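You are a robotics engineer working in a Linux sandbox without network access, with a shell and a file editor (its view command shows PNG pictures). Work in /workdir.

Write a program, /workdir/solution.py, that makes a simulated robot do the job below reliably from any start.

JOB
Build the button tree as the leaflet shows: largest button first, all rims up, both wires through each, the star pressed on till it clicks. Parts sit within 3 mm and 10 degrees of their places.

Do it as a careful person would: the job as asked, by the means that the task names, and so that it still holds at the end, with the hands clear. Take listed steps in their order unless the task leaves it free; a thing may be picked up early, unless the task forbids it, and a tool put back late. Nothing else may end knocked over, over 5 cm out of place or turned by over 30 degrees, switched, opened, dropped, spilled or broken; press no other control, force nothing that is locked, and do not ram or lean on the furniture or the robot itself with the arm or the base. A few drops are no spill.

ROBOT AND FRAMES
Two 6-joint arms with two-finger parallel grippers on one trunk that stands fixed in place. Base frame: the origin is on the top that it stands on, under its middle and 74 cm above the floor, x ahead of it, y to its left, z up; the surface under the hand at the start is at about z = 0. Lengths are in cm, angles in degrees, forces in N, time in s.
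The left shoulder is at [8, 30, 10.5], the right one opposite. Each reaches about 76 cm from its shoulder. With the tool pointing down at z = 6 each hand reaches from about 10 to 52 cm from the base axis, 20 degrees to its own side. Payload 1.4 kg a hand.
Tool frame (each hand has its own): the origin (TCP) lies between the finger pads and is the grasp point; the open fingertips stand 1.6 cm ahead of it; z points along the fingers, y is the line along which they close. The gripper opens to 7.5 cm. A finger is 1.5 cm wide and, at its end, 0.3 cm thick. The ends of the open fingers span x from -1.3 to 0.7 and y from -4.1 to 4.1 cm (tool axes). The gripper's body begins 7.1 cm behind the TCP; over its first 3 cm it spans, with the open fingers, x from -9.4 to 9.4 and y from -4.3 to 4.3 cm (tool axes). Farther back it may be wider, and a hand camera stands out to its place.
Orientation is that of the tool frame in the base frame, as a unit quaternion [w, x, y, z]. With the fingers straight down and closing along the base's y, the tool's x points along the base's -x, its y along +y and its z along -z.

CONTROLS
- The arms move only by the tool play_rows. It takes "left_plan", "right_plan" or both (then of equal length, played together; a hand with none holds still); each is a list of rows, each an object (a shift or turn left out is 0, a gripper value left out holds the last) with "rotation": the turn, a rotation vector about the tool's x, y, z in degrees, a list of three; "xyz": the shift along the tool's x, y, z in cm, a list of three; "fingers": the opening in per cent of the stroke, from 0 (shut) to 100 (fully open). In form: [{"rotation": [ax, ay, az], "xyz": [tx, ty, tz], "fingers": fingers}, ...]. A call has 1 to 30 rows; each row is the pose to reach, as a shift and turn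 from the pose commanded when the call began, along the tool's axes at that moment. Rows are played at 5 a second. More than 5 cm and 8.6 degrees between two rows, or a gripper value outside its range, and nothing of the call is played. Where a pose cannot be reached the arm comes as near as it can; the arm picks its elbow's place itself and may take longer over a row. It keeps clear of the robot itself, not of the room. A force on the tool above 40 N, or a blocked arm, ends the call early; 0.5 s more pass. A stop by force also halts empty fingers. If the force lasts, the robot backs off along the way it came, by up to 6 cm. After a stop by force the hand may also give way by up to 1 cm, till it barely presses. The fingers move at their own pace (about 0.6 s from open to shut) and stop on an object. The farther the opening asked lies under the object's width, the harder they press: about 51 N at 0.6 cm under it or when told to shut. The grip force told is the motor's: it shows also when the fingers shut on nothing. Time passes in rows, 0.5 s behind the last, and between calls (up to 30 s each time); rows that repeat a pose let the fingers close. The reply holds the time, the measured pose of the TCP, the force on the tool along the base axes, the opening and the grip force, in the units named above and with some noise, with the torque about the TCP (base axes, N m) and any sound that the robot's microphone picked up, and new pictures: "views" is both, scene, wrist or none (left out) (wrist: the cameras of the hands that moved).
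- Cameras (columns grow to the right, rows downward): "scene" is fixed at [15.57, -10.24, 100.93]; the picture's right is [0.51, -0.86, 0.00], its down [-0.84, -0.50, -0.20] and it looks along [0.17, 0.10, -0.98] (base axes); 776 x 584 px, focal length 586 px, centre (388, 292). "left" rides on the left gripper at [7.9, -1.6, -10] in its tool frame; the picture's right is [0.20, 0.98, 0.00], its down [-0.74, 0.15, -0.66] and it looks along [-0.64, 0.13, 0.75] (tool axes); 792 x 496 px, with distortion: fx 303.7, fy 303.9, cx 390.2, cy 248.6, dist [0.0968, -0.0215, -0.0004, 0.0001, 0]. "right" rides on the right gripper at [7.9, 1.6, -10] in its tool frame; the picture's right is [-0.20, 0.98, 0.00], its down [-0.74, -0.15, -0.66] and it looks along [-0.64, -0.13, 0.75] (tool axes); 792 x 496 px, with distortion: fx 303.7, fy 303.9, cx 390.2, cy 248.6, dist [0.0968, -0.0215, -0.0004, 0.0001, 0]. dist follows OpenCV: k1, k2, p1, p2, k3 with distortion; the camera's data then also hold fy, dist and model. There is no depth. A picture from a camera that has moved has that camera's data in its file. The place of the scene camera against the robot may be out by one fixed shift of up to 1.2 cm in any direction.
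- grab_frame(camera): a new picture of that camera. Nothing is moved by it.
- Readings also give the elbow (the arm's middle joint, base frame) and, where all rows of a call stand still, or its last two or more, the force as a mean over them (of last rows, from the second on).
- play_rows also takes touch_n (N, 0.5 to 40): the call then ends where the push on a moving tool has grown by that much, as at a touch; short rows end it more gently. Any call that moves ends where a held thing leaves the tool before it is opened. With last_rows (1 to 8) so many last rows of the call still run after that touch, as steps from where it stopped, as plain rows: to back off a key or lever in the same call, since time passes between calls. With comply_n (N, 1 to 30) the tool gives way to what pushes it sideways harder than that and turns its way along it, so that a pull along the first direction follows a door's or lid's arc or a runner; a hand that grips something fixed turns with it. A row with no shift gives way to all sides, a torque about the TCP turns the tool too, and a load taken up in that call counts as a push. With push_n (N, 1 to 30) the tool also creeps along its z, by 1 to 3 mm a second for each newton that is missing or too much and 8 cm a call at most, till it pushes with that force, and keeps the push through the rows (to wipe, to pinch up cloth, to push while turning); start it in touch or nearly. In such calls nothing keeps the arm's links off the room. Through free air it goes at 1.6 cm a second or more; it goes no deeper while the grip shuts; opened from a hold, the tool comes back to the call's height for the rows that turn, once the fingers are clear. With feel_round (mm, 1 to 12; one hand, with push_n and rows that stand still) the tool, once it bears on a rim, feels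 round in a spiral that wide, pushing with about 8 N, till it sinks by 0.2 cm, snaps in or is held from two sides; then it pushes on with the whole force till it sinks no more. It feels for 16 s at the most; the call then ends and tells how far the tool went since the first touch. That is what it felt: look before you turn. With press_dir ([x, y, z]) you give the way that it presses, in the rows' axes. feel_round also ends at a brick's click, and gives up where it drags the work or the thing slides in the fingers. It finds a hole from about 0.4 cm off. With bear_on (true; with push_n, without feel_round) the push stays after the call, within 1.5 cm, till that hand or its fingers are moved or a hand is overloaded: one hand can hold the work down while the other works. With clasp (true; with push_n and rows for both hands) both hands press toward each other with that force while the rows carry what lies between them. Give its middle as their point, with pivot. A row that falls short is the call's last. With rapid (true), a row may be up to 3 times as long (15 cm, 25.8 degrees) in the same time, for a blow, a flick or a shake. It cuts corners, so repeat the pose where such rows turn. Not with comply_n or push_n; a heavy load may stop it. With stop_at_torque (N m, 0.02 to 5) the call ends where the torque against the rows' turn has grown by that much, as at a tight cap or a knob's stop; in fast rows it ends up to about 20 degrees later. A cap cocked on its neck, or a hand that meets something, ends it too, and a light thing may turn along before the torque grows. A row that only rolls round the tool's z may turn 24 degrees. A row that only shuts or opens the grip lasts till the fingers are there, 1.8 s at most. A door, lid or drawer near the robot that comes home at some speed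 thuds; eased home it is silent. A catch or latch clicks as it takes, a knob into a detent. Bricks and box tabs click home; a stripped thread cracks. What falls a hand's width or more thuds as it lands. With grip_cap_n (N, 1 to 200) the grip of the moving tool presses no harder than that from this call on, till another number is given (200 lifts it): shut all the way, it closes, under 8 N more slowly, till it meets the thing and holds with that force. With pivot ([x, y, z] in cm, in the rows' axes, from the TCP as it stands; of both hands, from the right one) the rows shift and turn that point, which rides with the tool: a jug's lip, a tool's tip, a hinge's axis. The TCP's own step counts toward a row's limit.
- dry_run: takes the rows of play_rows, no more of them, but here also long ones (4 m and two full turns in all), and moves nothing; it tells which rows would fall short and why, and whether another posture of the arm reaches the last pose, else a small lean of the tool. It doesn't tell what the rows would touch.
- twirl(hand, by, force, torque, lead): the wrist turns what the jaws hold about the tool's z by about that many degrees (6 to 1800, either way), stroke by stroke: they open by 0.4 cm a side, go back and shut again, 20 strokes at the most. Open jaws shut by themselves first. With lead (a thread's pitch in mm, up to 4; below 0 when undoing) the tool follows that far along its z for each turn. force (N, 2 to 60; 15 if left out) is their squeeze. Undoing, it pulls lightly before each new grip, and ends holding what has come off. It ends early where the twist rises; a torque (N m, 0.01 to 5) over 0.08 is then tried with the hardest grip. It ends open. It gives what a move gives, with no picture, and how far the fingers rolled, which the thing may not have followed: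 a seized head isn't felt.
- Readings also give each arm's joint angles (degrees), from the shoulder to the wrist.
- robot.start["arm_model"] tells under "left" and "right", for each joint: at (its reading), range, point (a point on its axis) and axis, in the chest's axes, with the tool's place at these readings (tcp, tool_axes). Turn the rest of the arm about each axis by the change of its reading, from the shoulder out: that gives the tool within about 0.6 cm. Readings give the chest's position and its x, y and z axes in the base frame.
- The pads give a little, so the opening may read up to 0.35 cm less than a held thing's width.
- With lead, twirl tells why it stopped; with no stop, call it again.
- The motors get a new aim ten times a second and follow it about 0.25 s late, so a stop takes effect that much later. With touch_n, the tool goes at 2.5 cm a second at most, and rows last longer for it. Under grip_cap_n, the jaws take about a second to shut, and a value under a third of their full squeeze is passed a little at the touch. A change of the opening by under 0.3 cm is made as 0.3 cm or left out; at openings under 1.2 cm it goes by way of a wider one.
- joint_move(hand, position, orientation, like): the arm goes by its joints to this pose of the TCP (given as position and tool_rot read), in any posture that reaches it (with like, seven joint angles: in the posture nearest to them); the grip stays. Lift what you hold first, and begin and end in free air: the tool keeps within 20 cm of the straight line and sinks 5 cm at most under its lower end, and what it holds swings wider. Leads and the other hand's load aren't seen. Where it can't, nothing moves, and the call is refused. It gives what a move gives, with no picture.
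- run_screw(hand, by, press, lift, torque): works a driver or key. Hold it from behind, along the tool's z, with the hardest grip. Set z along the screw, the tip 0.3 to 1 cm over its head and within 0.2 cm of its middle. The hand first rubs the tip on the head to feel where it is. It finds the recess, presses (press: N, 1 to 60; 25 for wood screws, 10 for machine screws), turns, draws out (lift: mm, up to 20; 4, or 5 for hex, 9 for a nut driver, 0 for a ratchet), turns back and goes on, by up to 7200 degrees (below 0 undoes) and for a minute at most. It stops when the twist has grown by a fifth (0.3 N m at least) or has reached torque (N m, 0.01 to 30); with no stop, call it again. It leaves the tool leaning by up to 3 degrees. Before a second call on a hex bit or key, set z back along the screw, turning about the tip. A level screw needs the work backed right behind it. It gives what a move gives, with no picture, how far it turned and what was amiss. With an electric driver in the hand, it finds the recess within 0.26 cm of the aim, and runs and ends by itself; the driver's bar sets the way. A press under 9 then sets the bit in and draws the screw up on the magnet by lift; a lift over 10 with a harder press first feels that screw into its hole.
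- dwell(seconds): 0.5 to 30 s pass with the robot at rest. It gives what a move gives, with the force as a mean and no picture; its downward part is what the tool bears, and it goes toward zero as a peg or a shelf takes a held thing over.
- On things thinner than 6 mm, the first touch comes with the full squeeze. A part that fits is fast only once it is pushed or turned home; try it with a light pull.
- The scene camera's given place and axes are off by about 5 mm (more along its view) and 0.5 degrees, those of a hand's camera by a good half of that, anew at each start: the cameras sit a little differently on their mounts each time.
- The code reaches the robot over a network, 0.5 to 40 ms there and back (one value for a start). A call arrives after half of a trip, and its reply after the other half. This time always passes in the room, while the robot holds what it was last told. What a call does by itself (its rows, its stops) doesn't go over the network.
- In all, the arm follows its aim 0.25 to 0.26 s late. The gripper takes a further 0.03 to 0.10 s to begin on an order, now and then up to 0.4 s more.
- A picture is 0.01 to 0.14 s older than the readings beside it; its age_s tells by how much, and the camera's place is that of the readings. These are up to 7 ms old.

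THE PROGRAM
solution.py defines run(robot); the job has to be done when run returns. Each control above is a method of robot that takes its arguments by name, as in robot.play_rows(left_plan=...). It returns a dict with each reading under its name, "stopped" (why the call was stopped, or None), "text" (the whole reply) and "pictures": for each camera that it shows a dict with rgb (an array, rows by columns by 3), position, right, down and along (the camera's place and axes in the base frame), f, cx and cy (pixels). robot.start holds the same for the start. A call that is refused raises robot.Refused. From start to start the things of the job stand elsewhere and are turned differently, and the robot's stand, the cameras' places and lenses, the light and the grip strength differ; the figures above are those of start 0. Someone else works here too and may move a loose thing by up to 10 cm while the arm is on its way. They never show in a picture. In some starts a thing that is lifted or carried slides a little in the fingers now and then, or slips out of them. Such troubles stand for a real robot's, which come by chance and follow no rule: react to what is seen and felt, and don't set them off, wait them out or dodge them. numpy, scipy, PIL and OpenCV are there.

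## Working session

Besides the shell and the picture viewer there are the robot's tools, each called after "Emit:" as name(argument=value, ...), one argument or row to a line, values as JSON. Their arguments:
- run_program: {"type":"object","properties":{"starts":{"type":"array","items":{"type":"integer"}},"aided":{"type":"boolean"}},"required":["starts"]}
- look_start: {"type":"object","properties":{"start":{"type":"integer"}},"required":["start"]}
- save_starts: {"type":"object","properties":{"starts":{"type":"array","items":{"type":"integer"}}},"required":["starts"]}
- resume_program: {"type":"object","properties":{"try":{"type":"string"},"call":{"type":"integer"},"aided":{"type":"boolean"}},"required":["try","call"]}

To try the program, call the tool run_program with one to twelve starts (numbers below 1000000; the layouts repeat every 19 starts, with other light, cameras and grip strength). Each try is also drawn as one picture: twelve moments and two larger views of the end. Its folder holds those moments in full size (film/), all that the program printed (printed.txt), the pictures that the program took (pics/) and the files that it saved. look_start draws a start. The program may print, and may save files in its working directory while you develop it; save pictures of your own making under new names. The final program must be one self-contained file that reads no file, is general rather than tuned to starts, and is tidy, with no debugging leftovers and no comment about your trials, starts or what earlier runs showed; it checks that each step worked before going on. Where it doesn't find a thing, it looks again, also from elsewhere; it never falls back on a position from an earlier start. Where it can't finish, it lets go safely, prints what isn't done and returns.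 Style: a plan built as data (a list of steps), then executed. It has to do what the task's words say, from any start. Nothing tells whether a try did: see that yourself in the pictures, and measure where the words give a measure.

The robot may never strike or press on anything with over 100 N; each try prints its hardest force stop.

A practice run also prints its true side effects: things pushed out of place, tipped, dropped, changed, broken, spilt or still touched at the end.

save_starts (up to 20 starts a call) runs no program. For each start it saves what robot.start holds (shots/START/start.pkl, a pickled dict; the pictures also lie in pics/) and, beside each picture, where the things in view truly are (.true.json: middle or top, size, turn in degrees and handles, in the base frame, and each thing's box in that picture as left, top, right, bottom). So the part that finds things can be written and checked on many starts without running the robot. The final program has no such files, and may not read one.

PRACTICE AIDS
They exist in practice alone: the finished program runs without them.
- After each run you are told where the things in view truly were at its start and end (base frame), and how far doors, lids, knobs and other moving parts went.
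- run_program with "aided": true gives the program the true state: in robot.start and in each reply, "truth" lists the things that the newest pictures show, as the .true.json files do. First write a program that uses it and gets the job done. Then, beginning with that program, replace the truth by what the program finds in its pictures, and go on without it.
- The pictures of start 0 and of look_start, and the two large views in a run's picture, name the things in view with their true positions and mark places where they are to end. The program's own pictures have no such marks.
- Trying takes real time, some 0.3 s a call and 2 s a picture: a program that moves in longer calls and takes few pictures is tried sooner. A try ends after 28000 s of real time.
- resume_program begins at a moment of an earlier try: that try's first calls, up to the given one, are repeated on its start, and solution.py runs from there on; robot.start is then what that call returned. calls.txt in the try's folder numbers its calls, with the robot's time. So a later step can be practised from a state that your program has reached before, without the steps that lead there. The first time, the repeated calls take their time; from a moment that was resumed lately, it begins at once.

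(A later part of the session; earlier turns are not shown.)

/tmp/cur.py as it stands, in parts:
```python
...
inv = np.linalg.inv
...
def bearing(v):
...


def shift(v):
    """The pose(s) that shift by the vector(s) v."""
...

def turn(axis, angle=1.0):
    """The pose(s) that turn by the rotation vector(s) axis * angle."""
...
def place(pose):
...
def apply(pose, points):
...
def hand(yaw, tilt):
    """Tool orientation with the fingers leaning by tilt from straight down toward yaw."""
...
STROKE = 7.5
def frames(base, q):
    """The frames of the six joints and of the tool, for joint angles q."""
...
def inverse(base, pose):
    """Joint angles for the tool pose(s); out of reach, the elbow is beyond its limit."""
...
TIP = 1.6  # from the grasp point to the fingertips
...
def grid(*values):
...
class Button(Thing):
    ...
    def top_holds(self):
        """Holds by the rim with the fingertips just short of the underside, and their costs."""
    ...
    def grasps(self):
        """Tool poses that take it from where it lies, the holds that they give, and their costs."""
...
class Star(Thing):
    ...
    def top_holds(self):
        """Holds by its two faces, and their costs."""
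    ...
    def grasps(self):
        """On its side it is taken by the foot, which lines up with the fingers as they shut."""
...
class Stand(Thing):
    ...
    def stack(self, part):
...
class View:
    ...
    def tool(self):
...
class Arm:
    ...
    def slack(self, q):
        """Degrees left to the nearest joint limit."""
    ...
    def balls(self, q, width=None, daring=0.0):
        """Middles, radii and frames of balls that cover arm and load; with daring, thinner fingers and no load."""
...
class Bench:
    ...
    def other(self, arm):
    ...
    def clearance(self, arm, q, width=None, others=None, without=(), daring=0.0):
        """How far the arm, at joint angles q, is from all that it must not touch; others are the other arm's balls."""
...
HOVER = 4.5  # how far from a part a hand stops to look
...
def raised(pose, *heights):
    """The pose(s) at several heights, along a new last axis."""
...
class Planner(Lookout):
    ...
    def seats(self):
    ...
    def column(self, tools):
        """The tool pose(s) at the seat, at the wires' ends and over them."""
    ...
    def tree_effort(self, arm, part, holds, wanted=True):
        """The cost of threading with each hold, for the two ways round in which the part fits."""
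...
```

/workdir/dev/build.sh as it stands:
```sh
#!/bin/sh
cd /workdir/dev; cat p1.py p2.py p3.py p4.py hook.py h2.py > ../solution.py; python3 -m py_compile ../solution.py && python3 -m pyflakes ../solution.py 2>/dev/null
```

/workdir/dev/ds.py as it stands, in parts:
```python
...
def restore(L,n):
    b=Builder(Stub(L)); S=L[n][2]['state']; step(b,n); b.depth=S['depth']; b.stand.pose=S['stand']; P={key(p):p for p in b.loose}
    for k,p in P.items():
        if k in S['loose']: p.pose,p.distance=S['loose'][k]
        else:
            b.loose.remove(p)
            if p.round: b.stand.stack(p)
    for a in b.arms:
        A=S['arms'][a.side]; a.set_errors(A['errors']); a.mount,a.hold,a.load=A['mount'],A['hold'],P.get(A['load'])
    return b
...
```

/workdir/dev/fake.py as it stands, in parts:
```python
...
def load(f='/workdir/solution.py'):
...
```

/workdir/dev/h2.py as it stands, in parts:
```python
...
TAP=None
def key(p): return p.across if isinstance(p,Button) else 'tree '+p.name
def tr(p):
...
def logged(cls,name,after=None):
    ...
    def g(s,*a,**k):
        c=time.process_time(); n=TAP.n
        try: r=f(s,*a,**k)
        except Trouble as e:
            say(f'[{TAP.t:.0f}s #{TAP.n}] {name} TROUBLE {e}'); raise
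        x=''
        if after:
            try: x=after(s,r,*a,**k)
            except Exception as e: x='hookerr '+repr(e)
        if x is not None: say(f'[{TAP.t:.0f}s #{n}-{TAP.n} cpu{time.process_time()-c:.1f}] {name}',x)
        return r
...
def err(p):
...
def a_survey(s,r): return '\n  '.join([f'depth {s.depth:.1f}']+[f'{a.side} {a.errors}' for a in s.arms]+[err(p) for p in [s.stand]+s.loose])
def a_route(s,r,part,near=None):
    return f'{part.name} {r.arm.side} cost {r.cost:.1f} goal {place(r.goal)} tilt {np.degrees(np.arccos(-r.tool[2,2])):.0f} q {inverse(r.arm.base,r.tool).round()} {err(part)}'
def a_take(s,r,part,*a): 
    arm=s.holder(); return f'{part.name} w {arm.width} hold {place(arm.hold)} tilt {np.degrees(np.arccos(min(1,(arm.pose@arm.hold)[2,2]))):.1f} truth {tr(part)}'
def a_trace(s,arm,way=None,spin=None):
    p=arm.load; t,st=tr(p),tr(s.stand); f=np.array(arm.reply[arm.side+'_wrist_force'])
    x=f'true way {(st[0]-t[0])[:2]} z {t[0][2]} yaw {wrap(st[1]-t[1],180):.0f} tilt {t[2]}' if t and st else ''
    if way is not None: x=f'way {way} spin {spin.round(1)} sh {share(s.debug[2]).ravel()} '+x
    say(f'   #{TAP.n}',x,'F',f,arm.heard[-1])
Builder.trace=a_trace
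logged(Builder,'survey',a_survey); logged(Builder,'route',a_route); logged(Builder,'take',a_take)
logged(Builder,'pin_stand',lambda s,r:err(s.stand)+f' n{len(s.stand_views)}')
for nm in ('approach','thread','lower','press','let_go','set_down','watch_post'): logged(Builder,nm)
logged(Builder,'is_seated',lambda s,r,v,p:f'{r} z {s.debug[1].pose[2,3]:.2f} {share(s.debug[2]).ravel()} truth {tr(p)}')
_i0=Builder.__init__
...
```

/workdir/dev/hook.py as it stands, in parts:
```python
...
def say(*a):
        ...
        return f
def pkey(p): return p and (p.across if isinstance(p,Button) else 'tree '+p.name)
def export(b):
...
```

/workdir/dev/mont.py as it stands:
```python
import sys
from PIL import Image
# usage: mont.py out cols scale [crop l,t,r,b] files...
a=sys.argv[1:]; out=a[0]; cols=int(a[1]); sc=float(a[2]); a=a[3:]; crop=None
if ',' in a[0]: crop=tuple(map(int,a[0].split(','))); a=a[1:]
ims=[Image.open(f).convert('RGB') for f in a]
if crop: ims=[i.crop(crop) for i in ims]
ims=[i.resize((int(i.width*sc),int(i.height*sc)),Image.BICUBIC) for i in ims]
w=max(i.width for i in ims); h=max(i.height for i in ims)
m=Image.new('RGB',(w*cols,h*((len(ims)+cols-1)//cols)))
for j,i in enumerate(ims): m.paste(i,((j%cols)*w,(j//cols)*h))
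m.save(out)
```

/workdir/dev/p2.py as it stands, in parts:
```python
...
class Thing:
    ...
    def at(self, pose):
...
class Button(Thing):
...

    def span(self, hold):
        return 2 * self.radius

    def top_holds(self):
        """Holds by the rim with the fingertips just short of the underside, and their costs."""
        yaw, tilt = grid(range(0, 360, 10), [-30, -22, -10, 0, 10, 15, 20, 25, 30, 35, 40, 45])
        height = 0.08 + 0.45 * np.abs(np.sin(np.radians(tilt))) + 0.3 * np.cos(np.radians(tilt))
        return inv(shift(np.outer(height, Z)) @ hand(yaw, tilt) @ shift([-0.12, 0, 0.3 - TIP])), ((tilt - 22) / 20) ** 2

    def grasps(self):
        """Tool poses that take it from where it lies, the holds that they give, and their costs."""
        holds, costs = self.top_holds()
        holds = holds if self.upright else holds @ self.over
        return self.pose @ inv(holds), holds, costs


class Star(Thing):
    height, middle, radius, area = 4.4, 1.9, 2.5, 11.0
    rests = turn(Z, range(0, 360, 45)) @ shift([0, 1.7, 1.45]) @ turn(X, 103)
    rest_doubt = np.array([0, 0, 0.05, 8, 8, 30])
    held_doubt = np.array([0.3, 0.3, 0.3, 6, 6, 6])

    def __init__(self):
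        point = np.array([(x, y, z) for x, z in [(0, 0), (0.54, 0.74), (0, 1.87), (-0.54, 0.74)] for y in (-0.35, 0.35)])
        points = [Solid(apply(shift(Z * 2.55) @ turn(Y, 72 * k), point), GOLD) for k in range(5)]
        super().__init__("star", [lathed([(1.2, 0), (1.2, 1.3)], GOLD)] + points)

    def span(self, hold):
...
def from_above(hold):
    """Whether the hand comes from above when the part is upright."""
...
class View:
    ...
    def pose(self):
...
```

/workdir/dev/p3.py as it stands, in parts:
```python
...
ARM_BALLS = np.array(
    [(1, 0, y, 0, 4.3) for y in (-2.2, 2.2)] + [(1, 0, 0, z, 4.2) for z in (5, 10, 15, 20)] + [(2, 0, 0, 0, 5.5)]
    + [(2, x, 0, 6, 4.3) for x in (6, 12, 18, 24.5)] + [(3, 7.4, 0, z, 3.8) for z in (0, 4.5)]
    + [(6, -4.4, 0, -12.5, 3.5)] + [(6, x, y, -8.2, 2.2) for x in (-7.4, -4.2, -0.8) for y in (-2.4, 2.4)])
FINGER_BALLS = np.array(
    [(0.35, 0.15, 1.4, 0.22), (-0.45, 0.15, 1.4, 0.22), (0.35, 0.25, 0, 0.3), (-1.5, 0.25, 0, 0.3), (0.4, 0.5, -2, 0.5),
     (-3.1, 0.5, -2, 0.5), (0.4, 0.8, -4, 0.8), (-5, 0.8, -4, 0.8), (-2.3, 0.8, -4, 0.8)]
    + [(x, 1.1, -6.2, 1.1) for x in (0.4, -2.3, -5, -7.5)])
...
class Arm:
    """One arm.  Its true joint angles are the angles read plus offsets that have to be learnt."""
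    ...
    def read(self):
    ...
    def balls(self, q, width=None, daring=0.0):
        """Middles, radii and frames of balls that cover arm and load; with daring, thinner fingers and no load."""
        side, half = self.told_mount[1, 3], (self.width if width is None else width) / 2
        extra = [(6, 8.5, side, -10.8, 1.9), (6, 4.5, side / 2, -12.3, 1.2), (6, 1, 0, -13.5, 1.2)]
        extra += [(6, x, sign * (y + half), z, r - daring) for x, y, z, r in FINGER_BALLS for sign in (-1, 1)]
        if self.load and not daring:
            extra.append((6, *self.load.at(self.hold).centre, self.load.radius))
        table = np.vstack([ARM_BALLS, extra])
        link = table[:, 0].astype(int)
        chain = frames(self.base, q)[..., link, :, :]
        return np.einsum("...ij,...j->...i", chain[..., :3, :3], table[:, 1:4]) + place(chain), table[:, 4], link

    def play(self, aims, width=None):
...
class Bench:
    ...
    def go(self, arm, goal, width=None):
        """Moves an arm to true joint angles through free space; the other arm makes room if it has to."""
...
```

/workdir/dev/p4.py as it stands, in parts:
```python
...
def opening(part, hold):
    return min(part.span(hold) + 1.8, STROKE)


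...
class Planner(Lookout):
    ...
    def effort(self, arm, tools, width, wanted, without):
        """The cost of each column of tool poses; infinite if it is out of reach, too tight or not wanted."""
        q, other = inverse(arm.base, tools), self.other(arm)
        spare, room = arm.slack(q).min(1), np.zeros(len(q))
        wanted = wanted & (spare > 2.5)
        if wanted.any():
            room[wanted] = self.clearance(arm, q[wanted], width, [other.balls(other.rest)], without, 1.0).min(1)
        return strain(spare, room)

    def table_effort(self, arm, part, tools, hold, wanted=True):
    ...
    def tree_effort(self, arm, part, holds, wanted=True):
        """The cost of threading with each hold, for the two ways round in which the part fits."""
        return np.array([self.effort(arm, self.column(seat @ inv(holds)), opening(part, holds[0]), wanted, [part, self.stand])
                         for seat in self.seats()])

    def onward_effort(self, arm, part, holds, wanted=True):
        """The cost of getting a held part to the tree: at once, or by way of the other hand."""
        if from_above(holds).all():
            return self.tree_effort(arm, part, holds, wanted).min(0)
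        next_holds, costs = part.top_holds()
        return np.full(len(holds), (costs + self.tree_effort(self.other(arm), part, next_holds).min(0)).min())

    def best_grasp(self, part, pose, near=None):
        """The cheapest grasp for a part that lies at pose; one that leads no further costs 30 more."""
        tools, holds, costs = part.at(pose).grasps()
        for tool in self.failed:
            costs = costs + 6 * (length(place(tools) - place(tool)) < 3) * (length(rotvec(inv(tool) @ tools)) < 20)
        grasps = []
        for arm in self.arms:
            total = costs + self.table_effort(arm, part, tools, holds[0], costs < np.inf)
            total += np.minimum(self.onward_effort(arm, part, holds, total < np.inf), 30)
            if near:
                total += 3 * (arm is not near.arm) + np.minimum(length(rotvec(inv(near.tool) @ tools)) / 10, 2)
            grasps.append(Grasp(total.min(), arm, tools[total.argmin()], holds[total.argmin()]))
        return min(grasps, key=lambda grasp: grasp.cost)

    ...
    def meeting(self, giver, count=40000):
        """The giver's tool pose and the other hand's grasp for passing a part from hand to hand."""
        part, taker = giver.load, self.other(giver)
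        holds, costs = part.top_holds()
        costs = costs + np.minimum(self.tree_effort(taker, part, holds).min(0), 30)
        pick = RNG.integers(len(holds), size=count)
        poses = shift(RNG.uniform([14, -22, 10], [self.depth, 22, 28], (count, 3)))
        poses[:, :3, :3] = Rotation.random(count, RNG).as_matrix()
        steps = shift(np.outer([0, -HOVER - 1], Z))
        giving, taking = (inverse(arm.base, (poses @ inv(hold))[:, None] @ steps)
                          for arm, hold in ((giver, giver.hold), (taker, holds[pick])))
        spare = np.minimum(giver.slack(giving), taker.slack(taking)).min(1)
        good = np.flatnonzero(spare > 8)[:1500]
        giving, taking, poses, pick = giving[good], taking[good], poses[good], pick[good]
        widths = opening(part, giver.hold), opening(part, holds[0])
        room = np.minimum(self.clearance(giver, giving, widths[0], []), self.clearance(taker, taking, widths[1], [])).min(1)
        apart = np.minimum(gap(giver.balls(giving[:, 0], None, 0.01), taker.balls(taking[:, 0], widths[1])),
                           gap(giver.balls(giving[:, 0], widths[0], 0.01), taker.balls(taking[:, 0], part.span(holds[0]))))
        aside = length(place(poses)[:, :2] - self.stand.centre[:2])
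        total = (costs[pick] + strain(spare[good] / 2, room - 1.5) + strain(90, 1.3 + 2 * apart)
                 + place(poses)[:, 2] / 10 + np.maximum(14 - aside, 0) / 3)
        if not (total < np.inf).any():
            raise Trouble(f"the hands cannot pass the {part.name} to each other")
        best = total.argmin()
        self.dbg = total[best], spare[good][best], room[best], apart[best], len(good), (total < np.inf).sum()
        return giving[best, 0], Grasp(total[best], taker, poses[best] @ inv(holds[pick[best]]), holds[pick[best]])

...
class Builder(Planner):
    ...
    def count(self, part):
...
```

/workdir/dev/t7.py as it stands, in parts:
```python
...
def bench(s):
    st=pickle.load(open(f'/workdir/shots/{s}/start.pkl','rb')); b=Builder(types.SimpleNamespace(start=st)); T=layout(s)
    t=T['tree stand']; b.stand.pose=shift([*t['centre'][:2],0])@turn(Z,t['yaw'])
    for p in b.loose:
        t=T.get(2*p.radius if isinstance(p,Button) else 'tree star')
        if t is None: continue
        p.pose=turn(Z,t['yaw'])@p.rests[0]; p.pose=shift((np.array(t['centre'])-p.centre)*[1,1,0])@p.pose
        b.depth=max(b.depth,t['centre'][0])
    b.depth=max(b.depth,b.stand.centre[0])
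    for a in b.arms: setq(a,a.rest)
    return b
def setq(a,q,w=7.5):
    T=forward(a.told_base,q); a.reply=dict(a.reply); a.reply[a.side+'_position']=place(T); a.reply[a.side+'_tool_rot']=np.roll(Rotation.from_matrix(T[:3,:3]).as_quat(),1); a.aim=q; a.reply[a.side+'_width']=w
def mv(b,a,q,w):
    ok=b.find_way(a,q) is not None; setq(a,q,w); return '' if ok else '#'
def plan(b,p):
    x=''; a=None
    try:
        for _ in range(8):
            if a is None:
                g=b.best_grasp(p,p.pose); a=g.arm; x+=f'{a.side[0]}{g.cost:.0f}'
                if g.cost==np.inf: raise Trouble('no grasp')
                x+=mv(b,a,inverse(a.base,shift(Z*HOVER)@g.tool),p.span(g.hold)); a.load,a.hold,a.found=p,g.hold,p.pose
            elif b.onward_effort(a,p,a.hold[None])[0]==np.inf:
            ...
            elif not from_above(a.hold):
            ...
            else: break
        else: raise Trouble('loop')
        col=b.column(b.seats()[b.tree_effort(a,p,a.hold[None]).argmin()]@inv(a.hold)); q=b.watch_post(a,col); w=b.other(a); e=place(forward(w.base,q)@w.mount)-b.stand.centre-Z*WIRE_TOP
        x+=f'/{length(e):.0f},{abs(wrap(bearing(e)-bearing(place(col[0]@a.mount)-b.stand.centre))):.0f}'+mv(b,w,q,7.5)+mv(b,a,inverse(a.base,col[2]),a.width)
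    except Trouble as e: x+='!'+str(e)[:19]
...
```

```bash
cd /workdir/dev; export OMP_NUM_THREADS=1; python3 lay.py | cut -c1-130; cat > /tmp/q.py <<'E'
import sys; sys.path.insert(0,'/workdir/dev')
from t7 import *
b=bench(3)
for p in list(b.loose[:-1]): b.loose.remove(p); b.stand.stack(p)
p=b.loose[0]; H,c=p.top_holds()
for a in b.arms:
    print(a.side,b.tree_effort(a,p,H))
    for seat in b.seats():
        q=inverse(a.base,b.column(seat@inv(H))); print(a.slack(q).min(1)); print(b.clearance(a,q,2.5,[b.other(a).balls(b.other(a).rest)],[p,b.stand],1).min(1))
E
python3 /tmp/q.py
```

```text
0 9 far 49.8 stand [20.7, 1.7] 138.0 star ([12.2, -15.6], 144.0) stock@-32:6.6 stock@40:6.6 leafl@8:6.1 stock@-52:6.6
1 9 far 50.9 stand [39.2, 2.0] -8.0 star ([33.2, -14.9], -175.0) stock@-32:5.5 stock@40:5.5 leafl@7:3.3 stock@-52:5.5
2 9 far 45.7 stand [39.3, 5.4] -69.0 star ([12.8, -21.5], -13.0) stock@34:10.6 stock@-38:10.6 leafl@-4:6.0 stock@-58:10.6 gable@70
3 9 far 46.0 stand [14.1, 7.0] -164.0 star ([22.0, -23.5], 34.0) stock@-32:10.4 stock@40:10.4 stock@-52:10.4 leafl@1:5.2
4 8 far 39.6 stand [39.6, 7.8] -139.0 star ([23.7, -11.7], -166.0) stock@34:11.8 stock@-38:11.8 leafl@-1:9.6 stock@-58:11.8 gable@
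5 9 far 47.8 stand [36.8, 12.1] 87.0 star ([24.7, -19.2], 127.0) stock@-22:8.6 stock@-42:8.6 leafl@15:9.8 stock@50:8.6
6 9 far 45.9 stand [31.1, 4.5] -50.0 star ([15.7, -2.4], -159.0) stock@-28:10.5 stock@44:10.5 leafl@6:5.2 stock@-48:10.5
7 9 far 43.1 stand [26.4, 5.7] 137.0 star ([28.1, -22.6], -46.0) stock@-28:8.2 stock@44:8.2 leafl@7:4.3 stock@-48:8.2
8 9 far 45.0 stand [42.8, -16.9] 50.0 star ([12.9, -22.5], -86.0) stock@30:11.4 stock@-42:11.4 leafl@-6:7.1 gable@65:0.3 stock@-62
9 9 far 48.5 stand [37.2, 8.2] -121.0 star ([10.7, -16.3], -84.0) stock@-32:7.9 stock@40:7.9 leafl@4:5.4 stock@-52:7.9
10 9 far 40.9 stand [23.6, 7.7] 3.0 star ([16.8, -13.4], -148.0) stock@-28:15.5 stock@44:15.5 leafl@5:6.4 stock@-48:15.5
11 9 far 35.1 stand [32.6, 10.9] 144.0 star ([3.0, -16.1], -178.0) stock@-32:11.2 stock@40:11.2 leafl@3:6.7 stock@-52:11.2
12 9 far 38.0 stand [18.1, 5.0] -16.0 star ([15.4, -7.9], -1.0) stock@-28:13.4 leafl@9:7.8 stock@44:13.4 stock@-48:13.4
13 9 far 47.1 stand [39.8, 2.2] -79.0 star ([18.8, -22.0], 145.0) stock@-32:9.2 stock@40:9.2 leafl@4:6.8 stock@-52:9.2
14 9 far 39.5 stand [29.1, 6.6] 95.0 star ([12.1, -10.4], -120.0) stock@-28:11.9 leafl@8:4.3 stock@44:11.9 stock@-48:11.9
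15 9 far 41.2 stand [16.8, 6.7] -38.0 star ([29.3, -28.2], -5.0) stock@-32:15.1 stock@40:15.1 stock@-52:15.1 leafl@1:11.1
16 9 far 42.6 stand [40.8, 4.6] -179.0 star ([28.8, -28.1], -162.0) stock@34:8.8 stock@-38:8.8 leafl@-4:5.5 stock@-58:8.8
17 9 far 38.2 stand [35.5, 4.4] 97.0 star ([13.0, -10.4], 65.0) stock@-28:13.1 leafl@12:9.1 stock@44:13.1 stock@-48:13.1
18 8 far 37.7 stand [30.5, 3.1] 165.0 star ([19.5, -14.3], 171.0) stock@-28:8.6 stock@44:8.6 stock@-48:8.6 leafl@4:7.4
left [[inf inf inf inf inf inf inf inf inf inf inf inf inf inf inf inf inf inf inf inf]
 [inf inf inf inf inf inf inf inf inf inf inf inf inf inf inf inf inf inf inf inf]]
[ -5.83  -5.77  -6.32  -5.7   -7.11  -5.92  -8.24  -6.46  -9.72  -7.36 -11.54  -8.62 -13.72 -10.27 -16.24 -12.33 -19.1  -14.8  -22.26 -17.67]
[ 3.31  2.53  4.19  1.48  5.12  0.51  6.09 -0.38  7.1  -1.18  7.48 -1.89  7.29 -2.5   7.09 -3.    6.89 -3.4   6.19 -3.69]
[ -5.77  -5.83  -5.7   -6.32  -5.92  -7.11  -6.46  -8.24  -7.36  -9.72  -8.62 -11.54 -10.27 -13.72 -12.33 -16.24 -14.8  -19.1  -17.67 -22.26]
[ 2.53  3.31  1.48  4.19  0.51  5.12 -0.38  6.09 -1.18  7.1  -1.89  7.48 -2.5   7.29 -3.    7.09 -3.4   6.89 -3.69  6.19]
right [[inf inf inf inf inf inf inf inf inf inf inf inf inf inf inf inf inf inf inf inf]
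 [inf inf inf inf inf inf inf inf inf inf inf inf inf inf inf inf inf inf inf inf]]
[-11.31 -21.5  -15.76 -15.65 -20.8  -10.94 -26.75  -6.81 -34.93  -3.09 -43.08   0.32 -45.68   3.48 -48.51   6.43 -51.56   9.18 -54.84  11.78]
[ 2.39  3.33  3.69  2.38  4.84  1.51  5.73  0.75  4.12  0.09  2.22 -0.47  1.58 -0.92  0.9  -1.27  0.18 -1.52 -0.57 -1.69]
[-21.5  -11.31 -15.65 -15.76 -10.94 -20.8   -6.81 -26.75  -3.09 -34.93   0.32 -43.08   3.48 -45.68   6.43 -48.51   9.18 -51.56  11.78 -54.84]
[ 3.33  2.39  2.38  3.69  1.51  4.84  0.75  5.73  0.09  4.12 -0.47  2.22 -0.92  1.58 -1.27  0.9  -1.52  0.18 -1.69 -0.57]
```

```bash
cd /workdir/dev; export OMP_NUM_THREADS=1; cat > /tmp/q.py <<'E'
import sys; sys.path.insert(0,'/workdir/dev')
from t7 import *
b=bench(3); b.depth=45
for p in list(b.loose[:-1]): b.loose.remove(p); b.stand.stack(p)
p=b.loose[0]
def fam(yaws,z,tilts):
    yaw,tilt=grid(yaws,tilts); return inv(shift(Z*z)@hand(yaw,tilt)@shift(-Z*TIP))
plate=fam([0,180],1.95,range(0,46,5)); tips=inv(shift(Z*3.13)@hand(*grid([90,270],range(0,46,5)))@shift([0,0,0.7-TIP]))
b.depth=50
for y in (-17,-8,0,7,14,20):
    row=[]
    for x in (12,15,18,22,27,33,40,46):
        s=''
        for yaw in range(0,180,15):
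            b.stand.pose=shift([x,y,0])@turn(Z,yaw)
            c=[[b.tree_effort(a,p,H).min() for a in b.arms] for H in (plate,tips)]
            ok=np.array(c)<8
            s+= 'B' if ok[0].all() else 'p' if ok[0].any() else 't' if ok[1].any() else '.'
        s+='|'
        row.append(s)
    print('%3d'%y,''.join(row))
print()
for y in (-17,-8,0,7,14,20):
    row=[]
    for x in (12,15,18,22,27,33,40,46):
        s=''
        for yaw in range(0,180,15):
            b.stand.pose=shift([x,y,0])@turn(Z,yaw)
            c=[[b.tree_effort(a,p,H).min() for a in b.arms] for H in (plate,tips)]
            ok=np.array(c)<8
            s+= str(ok.any(0).sum())
        s+='|'
        row.append(s)
    print('%3d'%y,''.join(row))
E
time python3 /tmp/q.py
```

```text
-17 tttBBBBppttt|tppBBBBppptt|pppBBBBppppt|ppppBBBppppB|pppppBBpppBB|ppppppBpppBp|ppppppptpBpp|pppppptttppp|
 -8 tppBBBBBpptt|tppBBBBBBttt|pppBBBBBBppp|BpppBBBBBppp|BpppBBBBpppB|BppppBBBppBB|BpppppBpppBB|ppppppppppBB|
  0 tttBBBBBBBtt|tttBBBBBBBtt|tppBBBBBBBpp|BpppBBBBBppp|BpppBBBBBppp|BBpppBBBpppB|BBpppBBBpppB|BBppppBppppB|
  7 tttppBBBBBpp|ttttBBBBBBpp|ppppBBBBBBpp|BpppBBBBBppp|BBpppBBBBppp|BBpppBBBpppp|BBBpppBppppp|pBBppppppppp|
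 14 tttttBBBBBpt|ttpppBBBBBpp|pppppBBBBBpp|pBpppBBBBppp|pBppppBBBppp|pBBpppBBpppp|ppBppppppppp|pppttttppppp|
 20 tttt.ppppB.t|ttttpppBBppt|ptpppppBBppp|pppppppBBppp|ppBppppBpppp|pppBpptppppp|pppptttppppp|pppptttppppp|

-17 211222211222|222222222222|222222222222|222222222222|222222222222|222221222221|111111112211|111111111111|
 -8 221222221222|222222222222|222222222222|222222222222|222222222222|222222222222|222222222222|122222122222|
  0 222222222222|222222222222|222222222222|222222222222|222222222222|222222222222|222222222222|222222222222|
  7 222212222212|222222222222|222222222222|222222222222|222222222222|222222222222|222222222222|122222122222|
 14 222212222212|222222222222|222222222222|222222222222|222222222222|222222222222|112222112222|111111111111|
 20 121201111201|122121122221|222222222222|222222222222|212222221222|111222111222|111111111111|111111111111|
real	0m13.244s
user	0m11.959s
sys	0m1.284s
```

```bash
cd /workdir/dev; export OMP_NUM_THREADS=1; cat > /tmp/q.py <<'E'
import sys; sys.path.insert(0,'/workdir/dev')
from t7 import *
b=bench(11)
for p in list(b.loose[:-1]): b.loose.remove(p); b.stand.stack(p)
p=b.loose[0]; print(p.pose)
T,H,c=p.grasps(); back, askew, tilt = grid([0, 180], [-24, -12, 0, 12, 24], range(-32, 41, 6))
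a=b.arms[1]
q=inverse(a.base,raised(T,0,HOVER)); sl=a.slack(q).min(1); ro=b.clearance(a,q,4.2,[],[p],1).min(1)
for k in np.flatnonzero((askew==0)): print(back[k],tilt[k],c[k].round(1),q[k,0].round(),q[k,1].round(),sl[k].round(),ro[k].round(1))
E
python3 /tmp/q.py; python3 mont.py /tmp/m.png 1 1 ../shots/11/pics/*scene.png
```

```text
[[ -1.    -0.01  -0.03   3.06]
 [ -0.03   0.22   0.97 -17.95]
 [  0.     0.97  -0.22   1.45]
 [  0.     0.     0.     1.  ]]
0.0 -32.0 inf [98. 17. 34. 70.  3.  5.] [98. 12. 29. 81.  3.  5.] 7.0 -4.7
0.0 -26.0 inf [98. 11. 38. 67.  3.  5.] [98.  6. 32. 78.  3.  5.] 10.0 -3.9
0.0 -20.0 inf [98.  5. 41. 64.  2.  6.] [98.  0. 35. 75.  2.  6.] 13.0 -3.2
0.0 -14.0 inf [99. -2. 45. 61.  2.  7.] [99. -6. 38. 72.  2.  7.] 16.0 -2.2
0.0 -8.0 inf [99. -8. 49. 58.  1.  7.] [ 99. -12.  41.  70.   1.   7.] 18.0 -0.9
0.0 -2.0 inf [100. -16.  52.  55.   0.   8.] [100. -19.  44.  67.   0.   8.] 21.0 -3.0
0.0 4.0 0.1 [101. -23.  56.  53.  -1.   9.] [101. -26.  47.  65.  -1.   9.] 23.0 -5.7
0.0 10.0 0.0 [102. -30.  59.  51.  -2.  10.] [102. -33.  50.  63.  -2.  10.] 25.0 -8.0
0.0 16.0 0.0 [104. -38.  63.  50.  -3.  11.] [104. -40.  53.  61.  -3.  11.] 22.0 -8.7
0.0 22.0 0.2 [106. -47.  66.  49.  -5.  13.] [106. -47.  56.  60.  -5.  13.] 19.0 -7.2
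0.0 28.0 0.4 [109. -56.  69.  49.  -8.  15.] [109. -55.  59.  59.  -8.  15.] 16.0 -7.6
0.0 34.0 0.8 [113. -65.  72.  51. -12.  18.] [113. -62.  62.  58. -12.  18.] 13.0 -8.3
0.0 40.0 1.3 [120. -75.  75.  53. -17.  22.] [120. -70.  64.  59. -17.  22.] 10.0 -6.5
180.0 -32.0 3.1 [-175.  -68.   80.   80.  -32.  -86.] [-175.  -66.   69.   88.  -32.  -86.] -35.0 -14.3
180.0 -26.0 2.3 [ 155.  -75.   77.   75.  -23. -119.] [ 155.  -70.   67.   81.  -23. -119.] -15.0 -11.1
180.0 -20.0 1.6 [ 134.  -71.   75.   71.  -13. -140.] [ 134.  -67.   64.   78.  -13. -140.] -22.0 -9.6
180.0 -14.0 1.1 [ 122.  -63.   72.   69.   -7. -151.] [ 122.  -61.   62.   77.   -7. -151.] -33.0 -7.6
180.0 -8.0 0.6 [ 114.  -55.   69.   68.   -3. -158.] [ 114.  -54.   59.   78.   -3. -158.] -40.0 -7.6
180.0 -2.0 0.3 [ 110.  -46.   66.   68.   -1. -162.] [ 110.  -46.   56.   79.   -1. -162.] -44.0 -6.3
180.0 4.0 0.1 [ 106.  -38.   63.   69.    1. -166.] [ 106.  -39.   53.   80.    1. -166.] -48.0 -4.3
180.0 10.0 0.0 [ 104.  -30.   59.   70.    2. -168.] [ 104.  -32.   50.   82.    2. -168.] -50.0 -2.0
180.0 16.0 inf [ 103.  -22.   56.   72.    3. -170.] [ 103.  -25.   47.   84.    3. -170.] -52.0 0.4
180.0 22.0 inf [ 101.  -15.   52.   75.    3. -171.] [ 101.  -18.   44.   87.    3. -171.] -53.0 -0.4
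180.0 28.0 inf [ 100.   -8.   48.   77.    4. -173.] [ 100.  -12.   41.   89.    4. -173.] -55.0 -1.3
180.0 34.0 inf [  99.   -1.   45.   80.    4. -174.] [  99.   -6.   38.   92.    4. -174.] -56.0 -1.7
180.0 40.0 inf [  99.    5.   41.   83.    4. -175.] [  99.    0.   35.   95.    4. -175.] -57.0 -2.7
```

View /tmp/m.png

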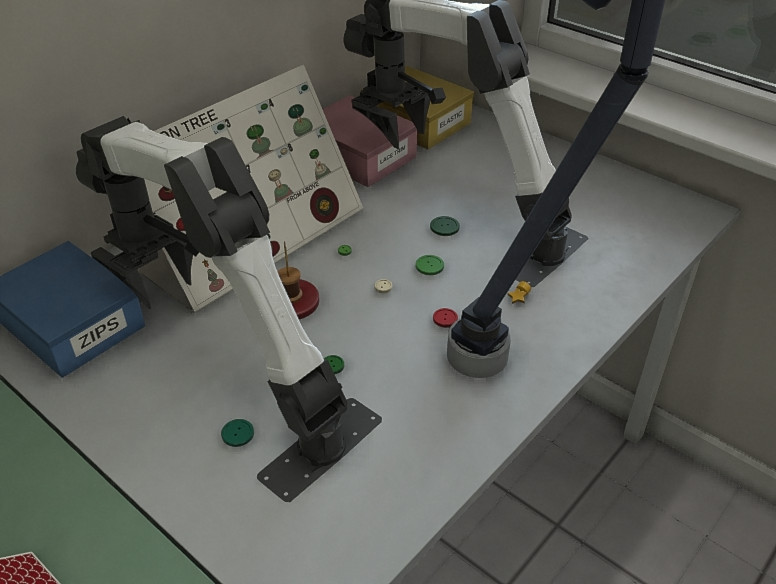

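```bash
cd /workdir/dev; export OMP_NUM_THREADS=1; python3 - <<'E'
def sub(f,a,b,n=1):
    s=open(f).read(); assert s.count(a)>=1,(f,a); assert n==0 or s.count(a)==n,(f,a,s.count(a)); open(f,'w').write(s.replace(a,b))
sub('p2.py','''    def span(self, hold):
        return 2 * self.radius
''','''    def span(self, hold):
        return np.full(hold.shape[:-2], 2 * self.radius)

    def passable(self, hold):
        """Whether the hold leaves the top free for the other hand."""
        return ~from_above(hold)
''')
sub('p2.py','''    def span(self, hold):
        return 0.7 if from_above(hold) else 2.4

    def top_holds(self):
        """Holds by its two faces, and their costs."""
        yaw, tilt = grid([0, 180], range(0, 46, 5))
        return inv(shift(Z * 1.95) @ hand(yaw, tilt) @ shift(-Z * TIP)), ((tilt - 18) / 20) ** 2

    def grasps(self):
        """On its side it is taken by the foot, which lines up with the fingers as they shut."""
        if self.upright:
            holds, costs = self.top_holds()
            return self.pose @ inv(holds), holds, costs
        back, askew, tilt = grid([0, 180], [-24, -12, 0, 12, 24], range(-32, 41, 6))
        away = np.where(back, -tilt, tilt)  # how far the hand leans away from the star's points
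        tools, lined_up = (shift(place(self.pose @ shift(Z * 0.7))) @ hand(bearing(self.pose[:3, 2]) + back + off, tilt)
                           @ shift([0.1, 0, 0.65 - TIP]) for off in (askew, 0))
        costs = ((tilt - 12) / 25) ** 2 + (askew / 14) ** 2 + np.where(away < np.where(back, -15, 0), np.inf, 0)
        return tools, inv(lined_up) @ self.pose, costs
''','''    def span(self, hold):
        """The width between the fingers: across the side points or the foot, the faces, or from end to end."""
        return np.choose(np.abs(hold[..., 1, :3]).argmax(-1), [np.where(from_above(hold), 3.56, 2.4), 0.7, self.height])

    def passable(self, hold):
        return self.span(hold) == 2.4

    def top_holds(self):
        """Holds by its two faces or, less firmly, by its side points, and their costs."""
        yaw, tilt = grid([0, 90, 180, 270], range(0, 46, 5))
        points = yaw % 180 > 0
        tools = shift(np.outer(np.where(points, 3.13, 1.95), Z)) @ hand(yaw, tilt) @ shift(np.outer(0.7 * points - TIP, Z))
        return inv(tools), ((tilt - 18) / 20) ** 2 + 6 * points

    def grasps(self):
        """On its side it is taken by the foot or, just to move it, from end to end; the fingers line it up."""
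        if self.upright:
            holds, costs = self.top_holds()
            return self.pose @ inv(holds), holds, costs
        yaw, askew, tilt = grid([0, 90, 180, 270], [-24, -12, 0, 12, 24], range(-32, 41, 6))
        ends = yaw % 180 > 0
        middles = apply(self.pose, np.outer(np.where(ends, self.height / 2, 0.7), Z)) - np.outer(0.2 * ends, Z)
        tools, lined_up = (shift(middles) @ hand(bearing(self.pose[:3, 2]) + yaw + off, tilt)
                           @ shift([0.1, 0, 0.65 - TIP]) for off in (askew, 0))
        awkward = np.where(ends, askew != 0, np.where(yaw, tilt > 15, tilt < 0))
        return tools, inv(lined_up) @ self.pose, np.where(awkward, np.inf, ((tilt - 12) / 25) ** 2 + (askew / 14) ** 2 + 4 * ends)
''')
sub('p3.py','''        side, half = self.told_mount[1, 3], (self.width if width is None else width) / 2
        extra = [(6, 8.5, side, -10.8, 1.9), (6, 4.5, side / 2, -12.3, 1.2), (6, 1, 0, -13.5, 1.2)]
        extra += [(6, x, sign * (y + half), z, r - daring) for x, y, z, r in FINGER_BALLS for sign in (-1, 1)]
        if self.load and not daring:
            extra.append((6, *self.load.at(self.hold).centre, self.load.radius))
        table = np.vstack([ARM_BALLS, extra])
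        link = table[:, 0].astype(int)
        chain = frames(self.base, q)[..., link, :, :]
        return np.einsum("...ij,...j->...i", chain[..., :3, :3], table[:, 1:4]) + place(chain), table[:, 4], link
''','''        side, half = self.told_mount[1, 3], np.asarray(self.width if width is None else width) / 2
        extra = [(6, 8.5, side, -10.8, 1.9), (6, 4.5, side / 2, -12.3, 1.2), (6, 1, 0, -13.5, 1.2)]
        if self.load and not daring:
            extra.append((6, *self.load.at(self.hold).centre, self.load.radius))
        fingers = [(6, x, sign * y, z, r - daring) for x, y, z, r in FINGER_BALLS for sign in (-1, 1)]
        table = np.vstack([fingers, ARM_BALLS, extra])
        link, sides = table[:, 0].astype(int), np.sign(table[:, 2]) * (np.arange(len(table)) < len(fingers))
        chain, local = frames(self.base, q)[..., link, :, :], table[:, 1:4] + half[..., None, None] * np.outer(sides, Y)
        return np.einsum("...ij,...j->...i", chain[..., :3, :3], local) + place(chain), table[:, 4], link
''')
sub('p4.py','return min(part.span(hold) + 1.8, STROKE)','return np.minimum(part.span(hold) + 1.8, STROKE)')
sub('p4.py','''        if wanted.any():
            room[wanted] = self.clearance(arm, q[wanted], width, [other.balls(other.rest)], without, 1.0).min(1)
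''','''        if wanted.any():
            widths = np.broadcast_to(width, len(q))[wanted, None]
            room[wanted] = self.clearance(arm, q[wanted], widths, [other.balls(other.rest)], without, 1.0).min(1)
''')
sub('p4.py','opening(part, holds[0]), wanted, [part, self.stand])','opening(part, holds), wanted, [part, self.stand])')
sub('p4.py','''        if from_above(holds).all():
            return self.tree_effort(arm, part, holds, wanted).min(0)
        next_holds, costs = part.top_holds()
        return np.full(len(holds), (costs + self.tree_effort(self.other(arm), part, next_holds).min(0)).min())
''','''        effort = self.tree_effort(arm, part, holds, wanted & from_above(holds)).min(0)
        if part.passable(holds).any():
            next_holds, costs = part.top_holds()
            effort[part.passable(holds)] = (costs + self.tree_effort(self.other(arm), part, next_holds).min(0)).min()
        return effort
''')
sub('p4.py','self.table_effort(arm, part, tools, holds[0], costs < np.inf)','self.table_effort(arm, part, tools, holds, costs < np.inf)')
sub('p4.py','''        widths = opening(part, giver.hold), opening(part, holds[0])
        room = np.minimum(self.clearance(giver, giving, widths[0], []), self.clearance(taker, taking, widths[1], [])).min(1)
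''','''        widths = opening(part, giver.hold), opening(part, holds[pick])
        room = np.minimum(self.clearance(giver, giving, widths[0], []), self.clearance(taker, taking, widths[1][:, None], [])).min(1)
''')
sub('p4.py','taker.balls(taking[:, 0], part.span(holds[0]))','taker.balls(taking[:, 0], part.span(holds[pick]))')
s=open('t7.py').read()
a=s.index('def mv('); b=s.index('def plan(')
s=s[:a]+'''def mv(b,a,q,w):
    o=b.other(a); q0=o.q; b.go(a,q,w); return '' if np.allclose(q0,o.q) else '#'
Arm.travel=lambda s,way,width=None: setq(s,way[-1],s.width if width is None else width)
Arm.grip=lambda s,w: setq(s,s.q,w)
'''+s[b:]
s=s.replace("+mv(b,a,inverse(a.base,col[2]),a.width)","+mv(b,a,inverse(a.base,col[2]),a.width)+mv(b,w,q,7.5)+f'w{p.span(a.hold):.1f}'*isinstance(p,Star)")
s=s.replace("x+=mv(b,a,inverse(a.base,shift(Z*HOVER)@g.tool),p.span(g.hold));","x+=mv(b,a,inverse(a.base,shift(Z*HOVER)@g.tool),opening(p,g.hold)); setq(a,a.q,p.span(g.hold));")
open('t7.py','w').write(s)
E
cat > /tmp/sub.py <<'E'
def sub(f,a,b,n=1):
    f='/workdir/dev/'+f; s=open(f).read(); assert s.count(a)>=1,(f,a); assert n==0 or s.count(a)==n,(f,a,s.count(a)); open(f,'w').write(s.replace(a,b))
E
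cp /tmp/sub.py sub.py; time python3 t7.py
```

```text
0 r1/25,99 l1/23,101 l2/22,101 r1/22,102 l1/21,104 r1/23,100 l1/22,94 r4H(3,30,4.8,0.6,242,150)/21,98w0.7 4s
1 r1/23,86 l1/24,90 l1/23,80 l1/23,100 l1/22,93 r1/22,84 r2/22,88 r1H(3,23,6.0,0.6,250,121)/21,95w0.7 6s
2 r1/23,96 l1/26,97# l1/23,84 l1/24,84# l1/24,102 r2/22,88 l1/22,87 r6H(9,9,6.1,1.3,37,16)/18,97w0.7 7s
3 r2/24,109 l1/25,111 l2/23,119 l1/21,132 l1/28,115 l1/27,116 l1/27,106 r7H(9,27,5.3,1.0,218,148)/29,121w3.6 5s
4 r2/23,82 l1/24,79 l1/24,78 l1/25,76# ? l1/22,93# l1/22,89 l2H(4,22,5.9,0.9,80,34)/19,80w0.7 6s
5 l1/25,91# l1/23,93 l1/23,86 l1/24,84 r4/21,85 r2/24,85 l1/21,86 r3H(5,33,5.9,0.6,237,139)/22,93#w0.7 7s
6 l1/23,96 l1/23,95 l1/22,97 l1/23,104# l1/20,103 l2/23,98# l1/22,81 r1H(4,39,7.2,0.6,273,132)/20,106#w0.7 8s
7 r1/25,78 l1/24,103 l1/23,81 l1/22,80# l34>l1/22,87 r2/22,99 l2/23,114 r1H(4,17,5.1,0.9,98,35)/21,84#w0.7 9s
8 r1/24,95 r1/23,96# r2/24,82# r1/25,89 r2/22,99# r1/21,84# r2/22,80# l8H(4,17,4.0,1.3,31,13)/21,99#w0.7 6s
9 r2/23,80 l1/23,82# l1/23,89 l1/24,95# l1/22,91 l1/24,83# r3/22,90 l3H(5,17,5.0,0.7,203,102)/21,81w0.7 7s
10 l2/21,107 l1/25,100 l1/22,101 l1/22,99# l1/24,97 l2/24,113 l2/21,116 r2H(4,35,4.0,0.6,251,118)/22,88w0.7 7s
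11 r1/22,82 l1/24,94# l1/24,80 l2/25,78 l1/23,82 l1/24,79# l1/23,95# r36>r1H(4,13,5.8,1.0,87,39)/22,84#w0.7 8s
12 r1/25,97 l1/23,112 l1/23,106 l2/23,97# l1/23,101 l1/23,101 l2/22,111 l10H(8,22,5.0,1.0,244,128)/24,94w3.6 6s
13 r2/24,98 l1/23,79 l1/19,108 l1/23,93# l1/22,93 l1/22,76# l2/24,82 r6H(3,26,4.9,0.8,163,86)/21,83w0.7 7s
14 l1/24,77 l1/24,99 l1/23,102 l1/22,97# l1/22,85 r1/23,96 l5/23,82 r1H(3,29,5.6,0.6,210,104)/21,99w0.7 8s
15 r2/24,121 l1/23,121 l1/26,112 l1/24,90# l1/28,105 r1/25,98 l1/27,105 r1H(3,17,6.3,1.0,103,35)/23,92#w0.7 6s
16 r2/23,82 l1/25,83 l2/24,82 l1/23,95# l1/23,91 l1/22,85# l1/22,82# r1H(4,20,4.2,0.9,106,42)/21,98w0.7 8s
17 l1/24,80# l1/24,100 l2/24,100 l1/22,88# l1/22,90 l1/23,87# l1/24,88 r1H(4,13,4.6,0.9,74,34)/19,93#w0.7 7s
18 ? l1/24,101 l2/22,100 l1/22,99# r1/23,86# l1/22,85# l2/21,94 r1H(3,22,4.8,0.6,230,102)/22,92#w0.7 5s
real	1m4.885s
user	1m50.684s
sys	0m13.049s
```

```bash
cd /workdir/dev; export OMP_NUM_THREADS=1; python3 - <<'E'
from sub import sub
sub('hook.py',"(p.across if","(round(2*p.radius,1) if")
sub('ds.py',"return p.across if","return round(2*p.radius,1) if")
sub('ds.py',"if p.round: b.stand.stack(p)","b.stand.stack(p)")
sub('a4.py',"p.round","isinstance(p,Button)")
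sub('a4.py',"b.dark,","p.dbg[2],")
s=open('h2.py').read()
s=s.replace("def key(p): return p.across if isinstance(p,Button) else 'tree '+p.name","key=pkey")
a=s.index('def a_route'); b=s.index('def a_take')
s=s[:a]+'''def a_close(s,r,g,part,back,*a):
    arm=g.arm; return f'{part.name} {arm.side} cost {g.cost:.1f} w {arm.width} at {place(g.tool)} tilt {np.degrees(np.arccos(-g.tool[2,2])):.0f} q {arm.q.round()} {err(part)} F {arm.force}'
def a_feel(s,r,arm,view,around=()):
    if len(around): return None
    p=arm.load; return f'{r} seen {s.seen:.2f} hold {place(arm.hold)} w {arm.width} tilt {np.degrees(np.arccos(min(1,p.pose[2,2]))):.1f} {err(p)} truth {tr(p)}'
'''+s[s.index('def a_trace'):]
s=s.replace("logged(Builder,'route',a_route); logged(Builder,'take',a_take)","logged(Builder,'close_in',a_close); logged(Builder,'feel_load',a_feel); logged(Builder,'meeting',lambda s,r,g:np.array(s.dbg))")
s=s.replace("lambda s,r:err(s.stand)+f' n{len(s.stand_views)}')","a_pin)")
s=s.replace("def a_trace","def a_pin(s,r):\n    x=err(s.stand)\n    if x!=getattr(s,'lastpin',0): s.lastpin=x; return x+f' n{len(s.stand_views)}'\ndef a_trace")
s=s.replace("for nm in ('approach','thread','lower','press','let_go','set_down','watch_post'): logged(Builder,nm)","for nm in ('approach','thread','press','put_aside','hand_over','recover','give_up'): logged(Builder,nm)\nfor nm in ('take','fetch','lower','let_go','check'): logged(Builder,nm,lambda *a:None)")
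s=s.replace("lambda s,r,v,p:f'{r} z","lambda s,r,p,v:f'{r} z")
s=s.replace("""    except Exception as e:
        say(traceback""","""    except Exception as e:
        say(traceback""")
open('h2.py','w').write(s)
E
./build.sh
```

```text
(no output)
```

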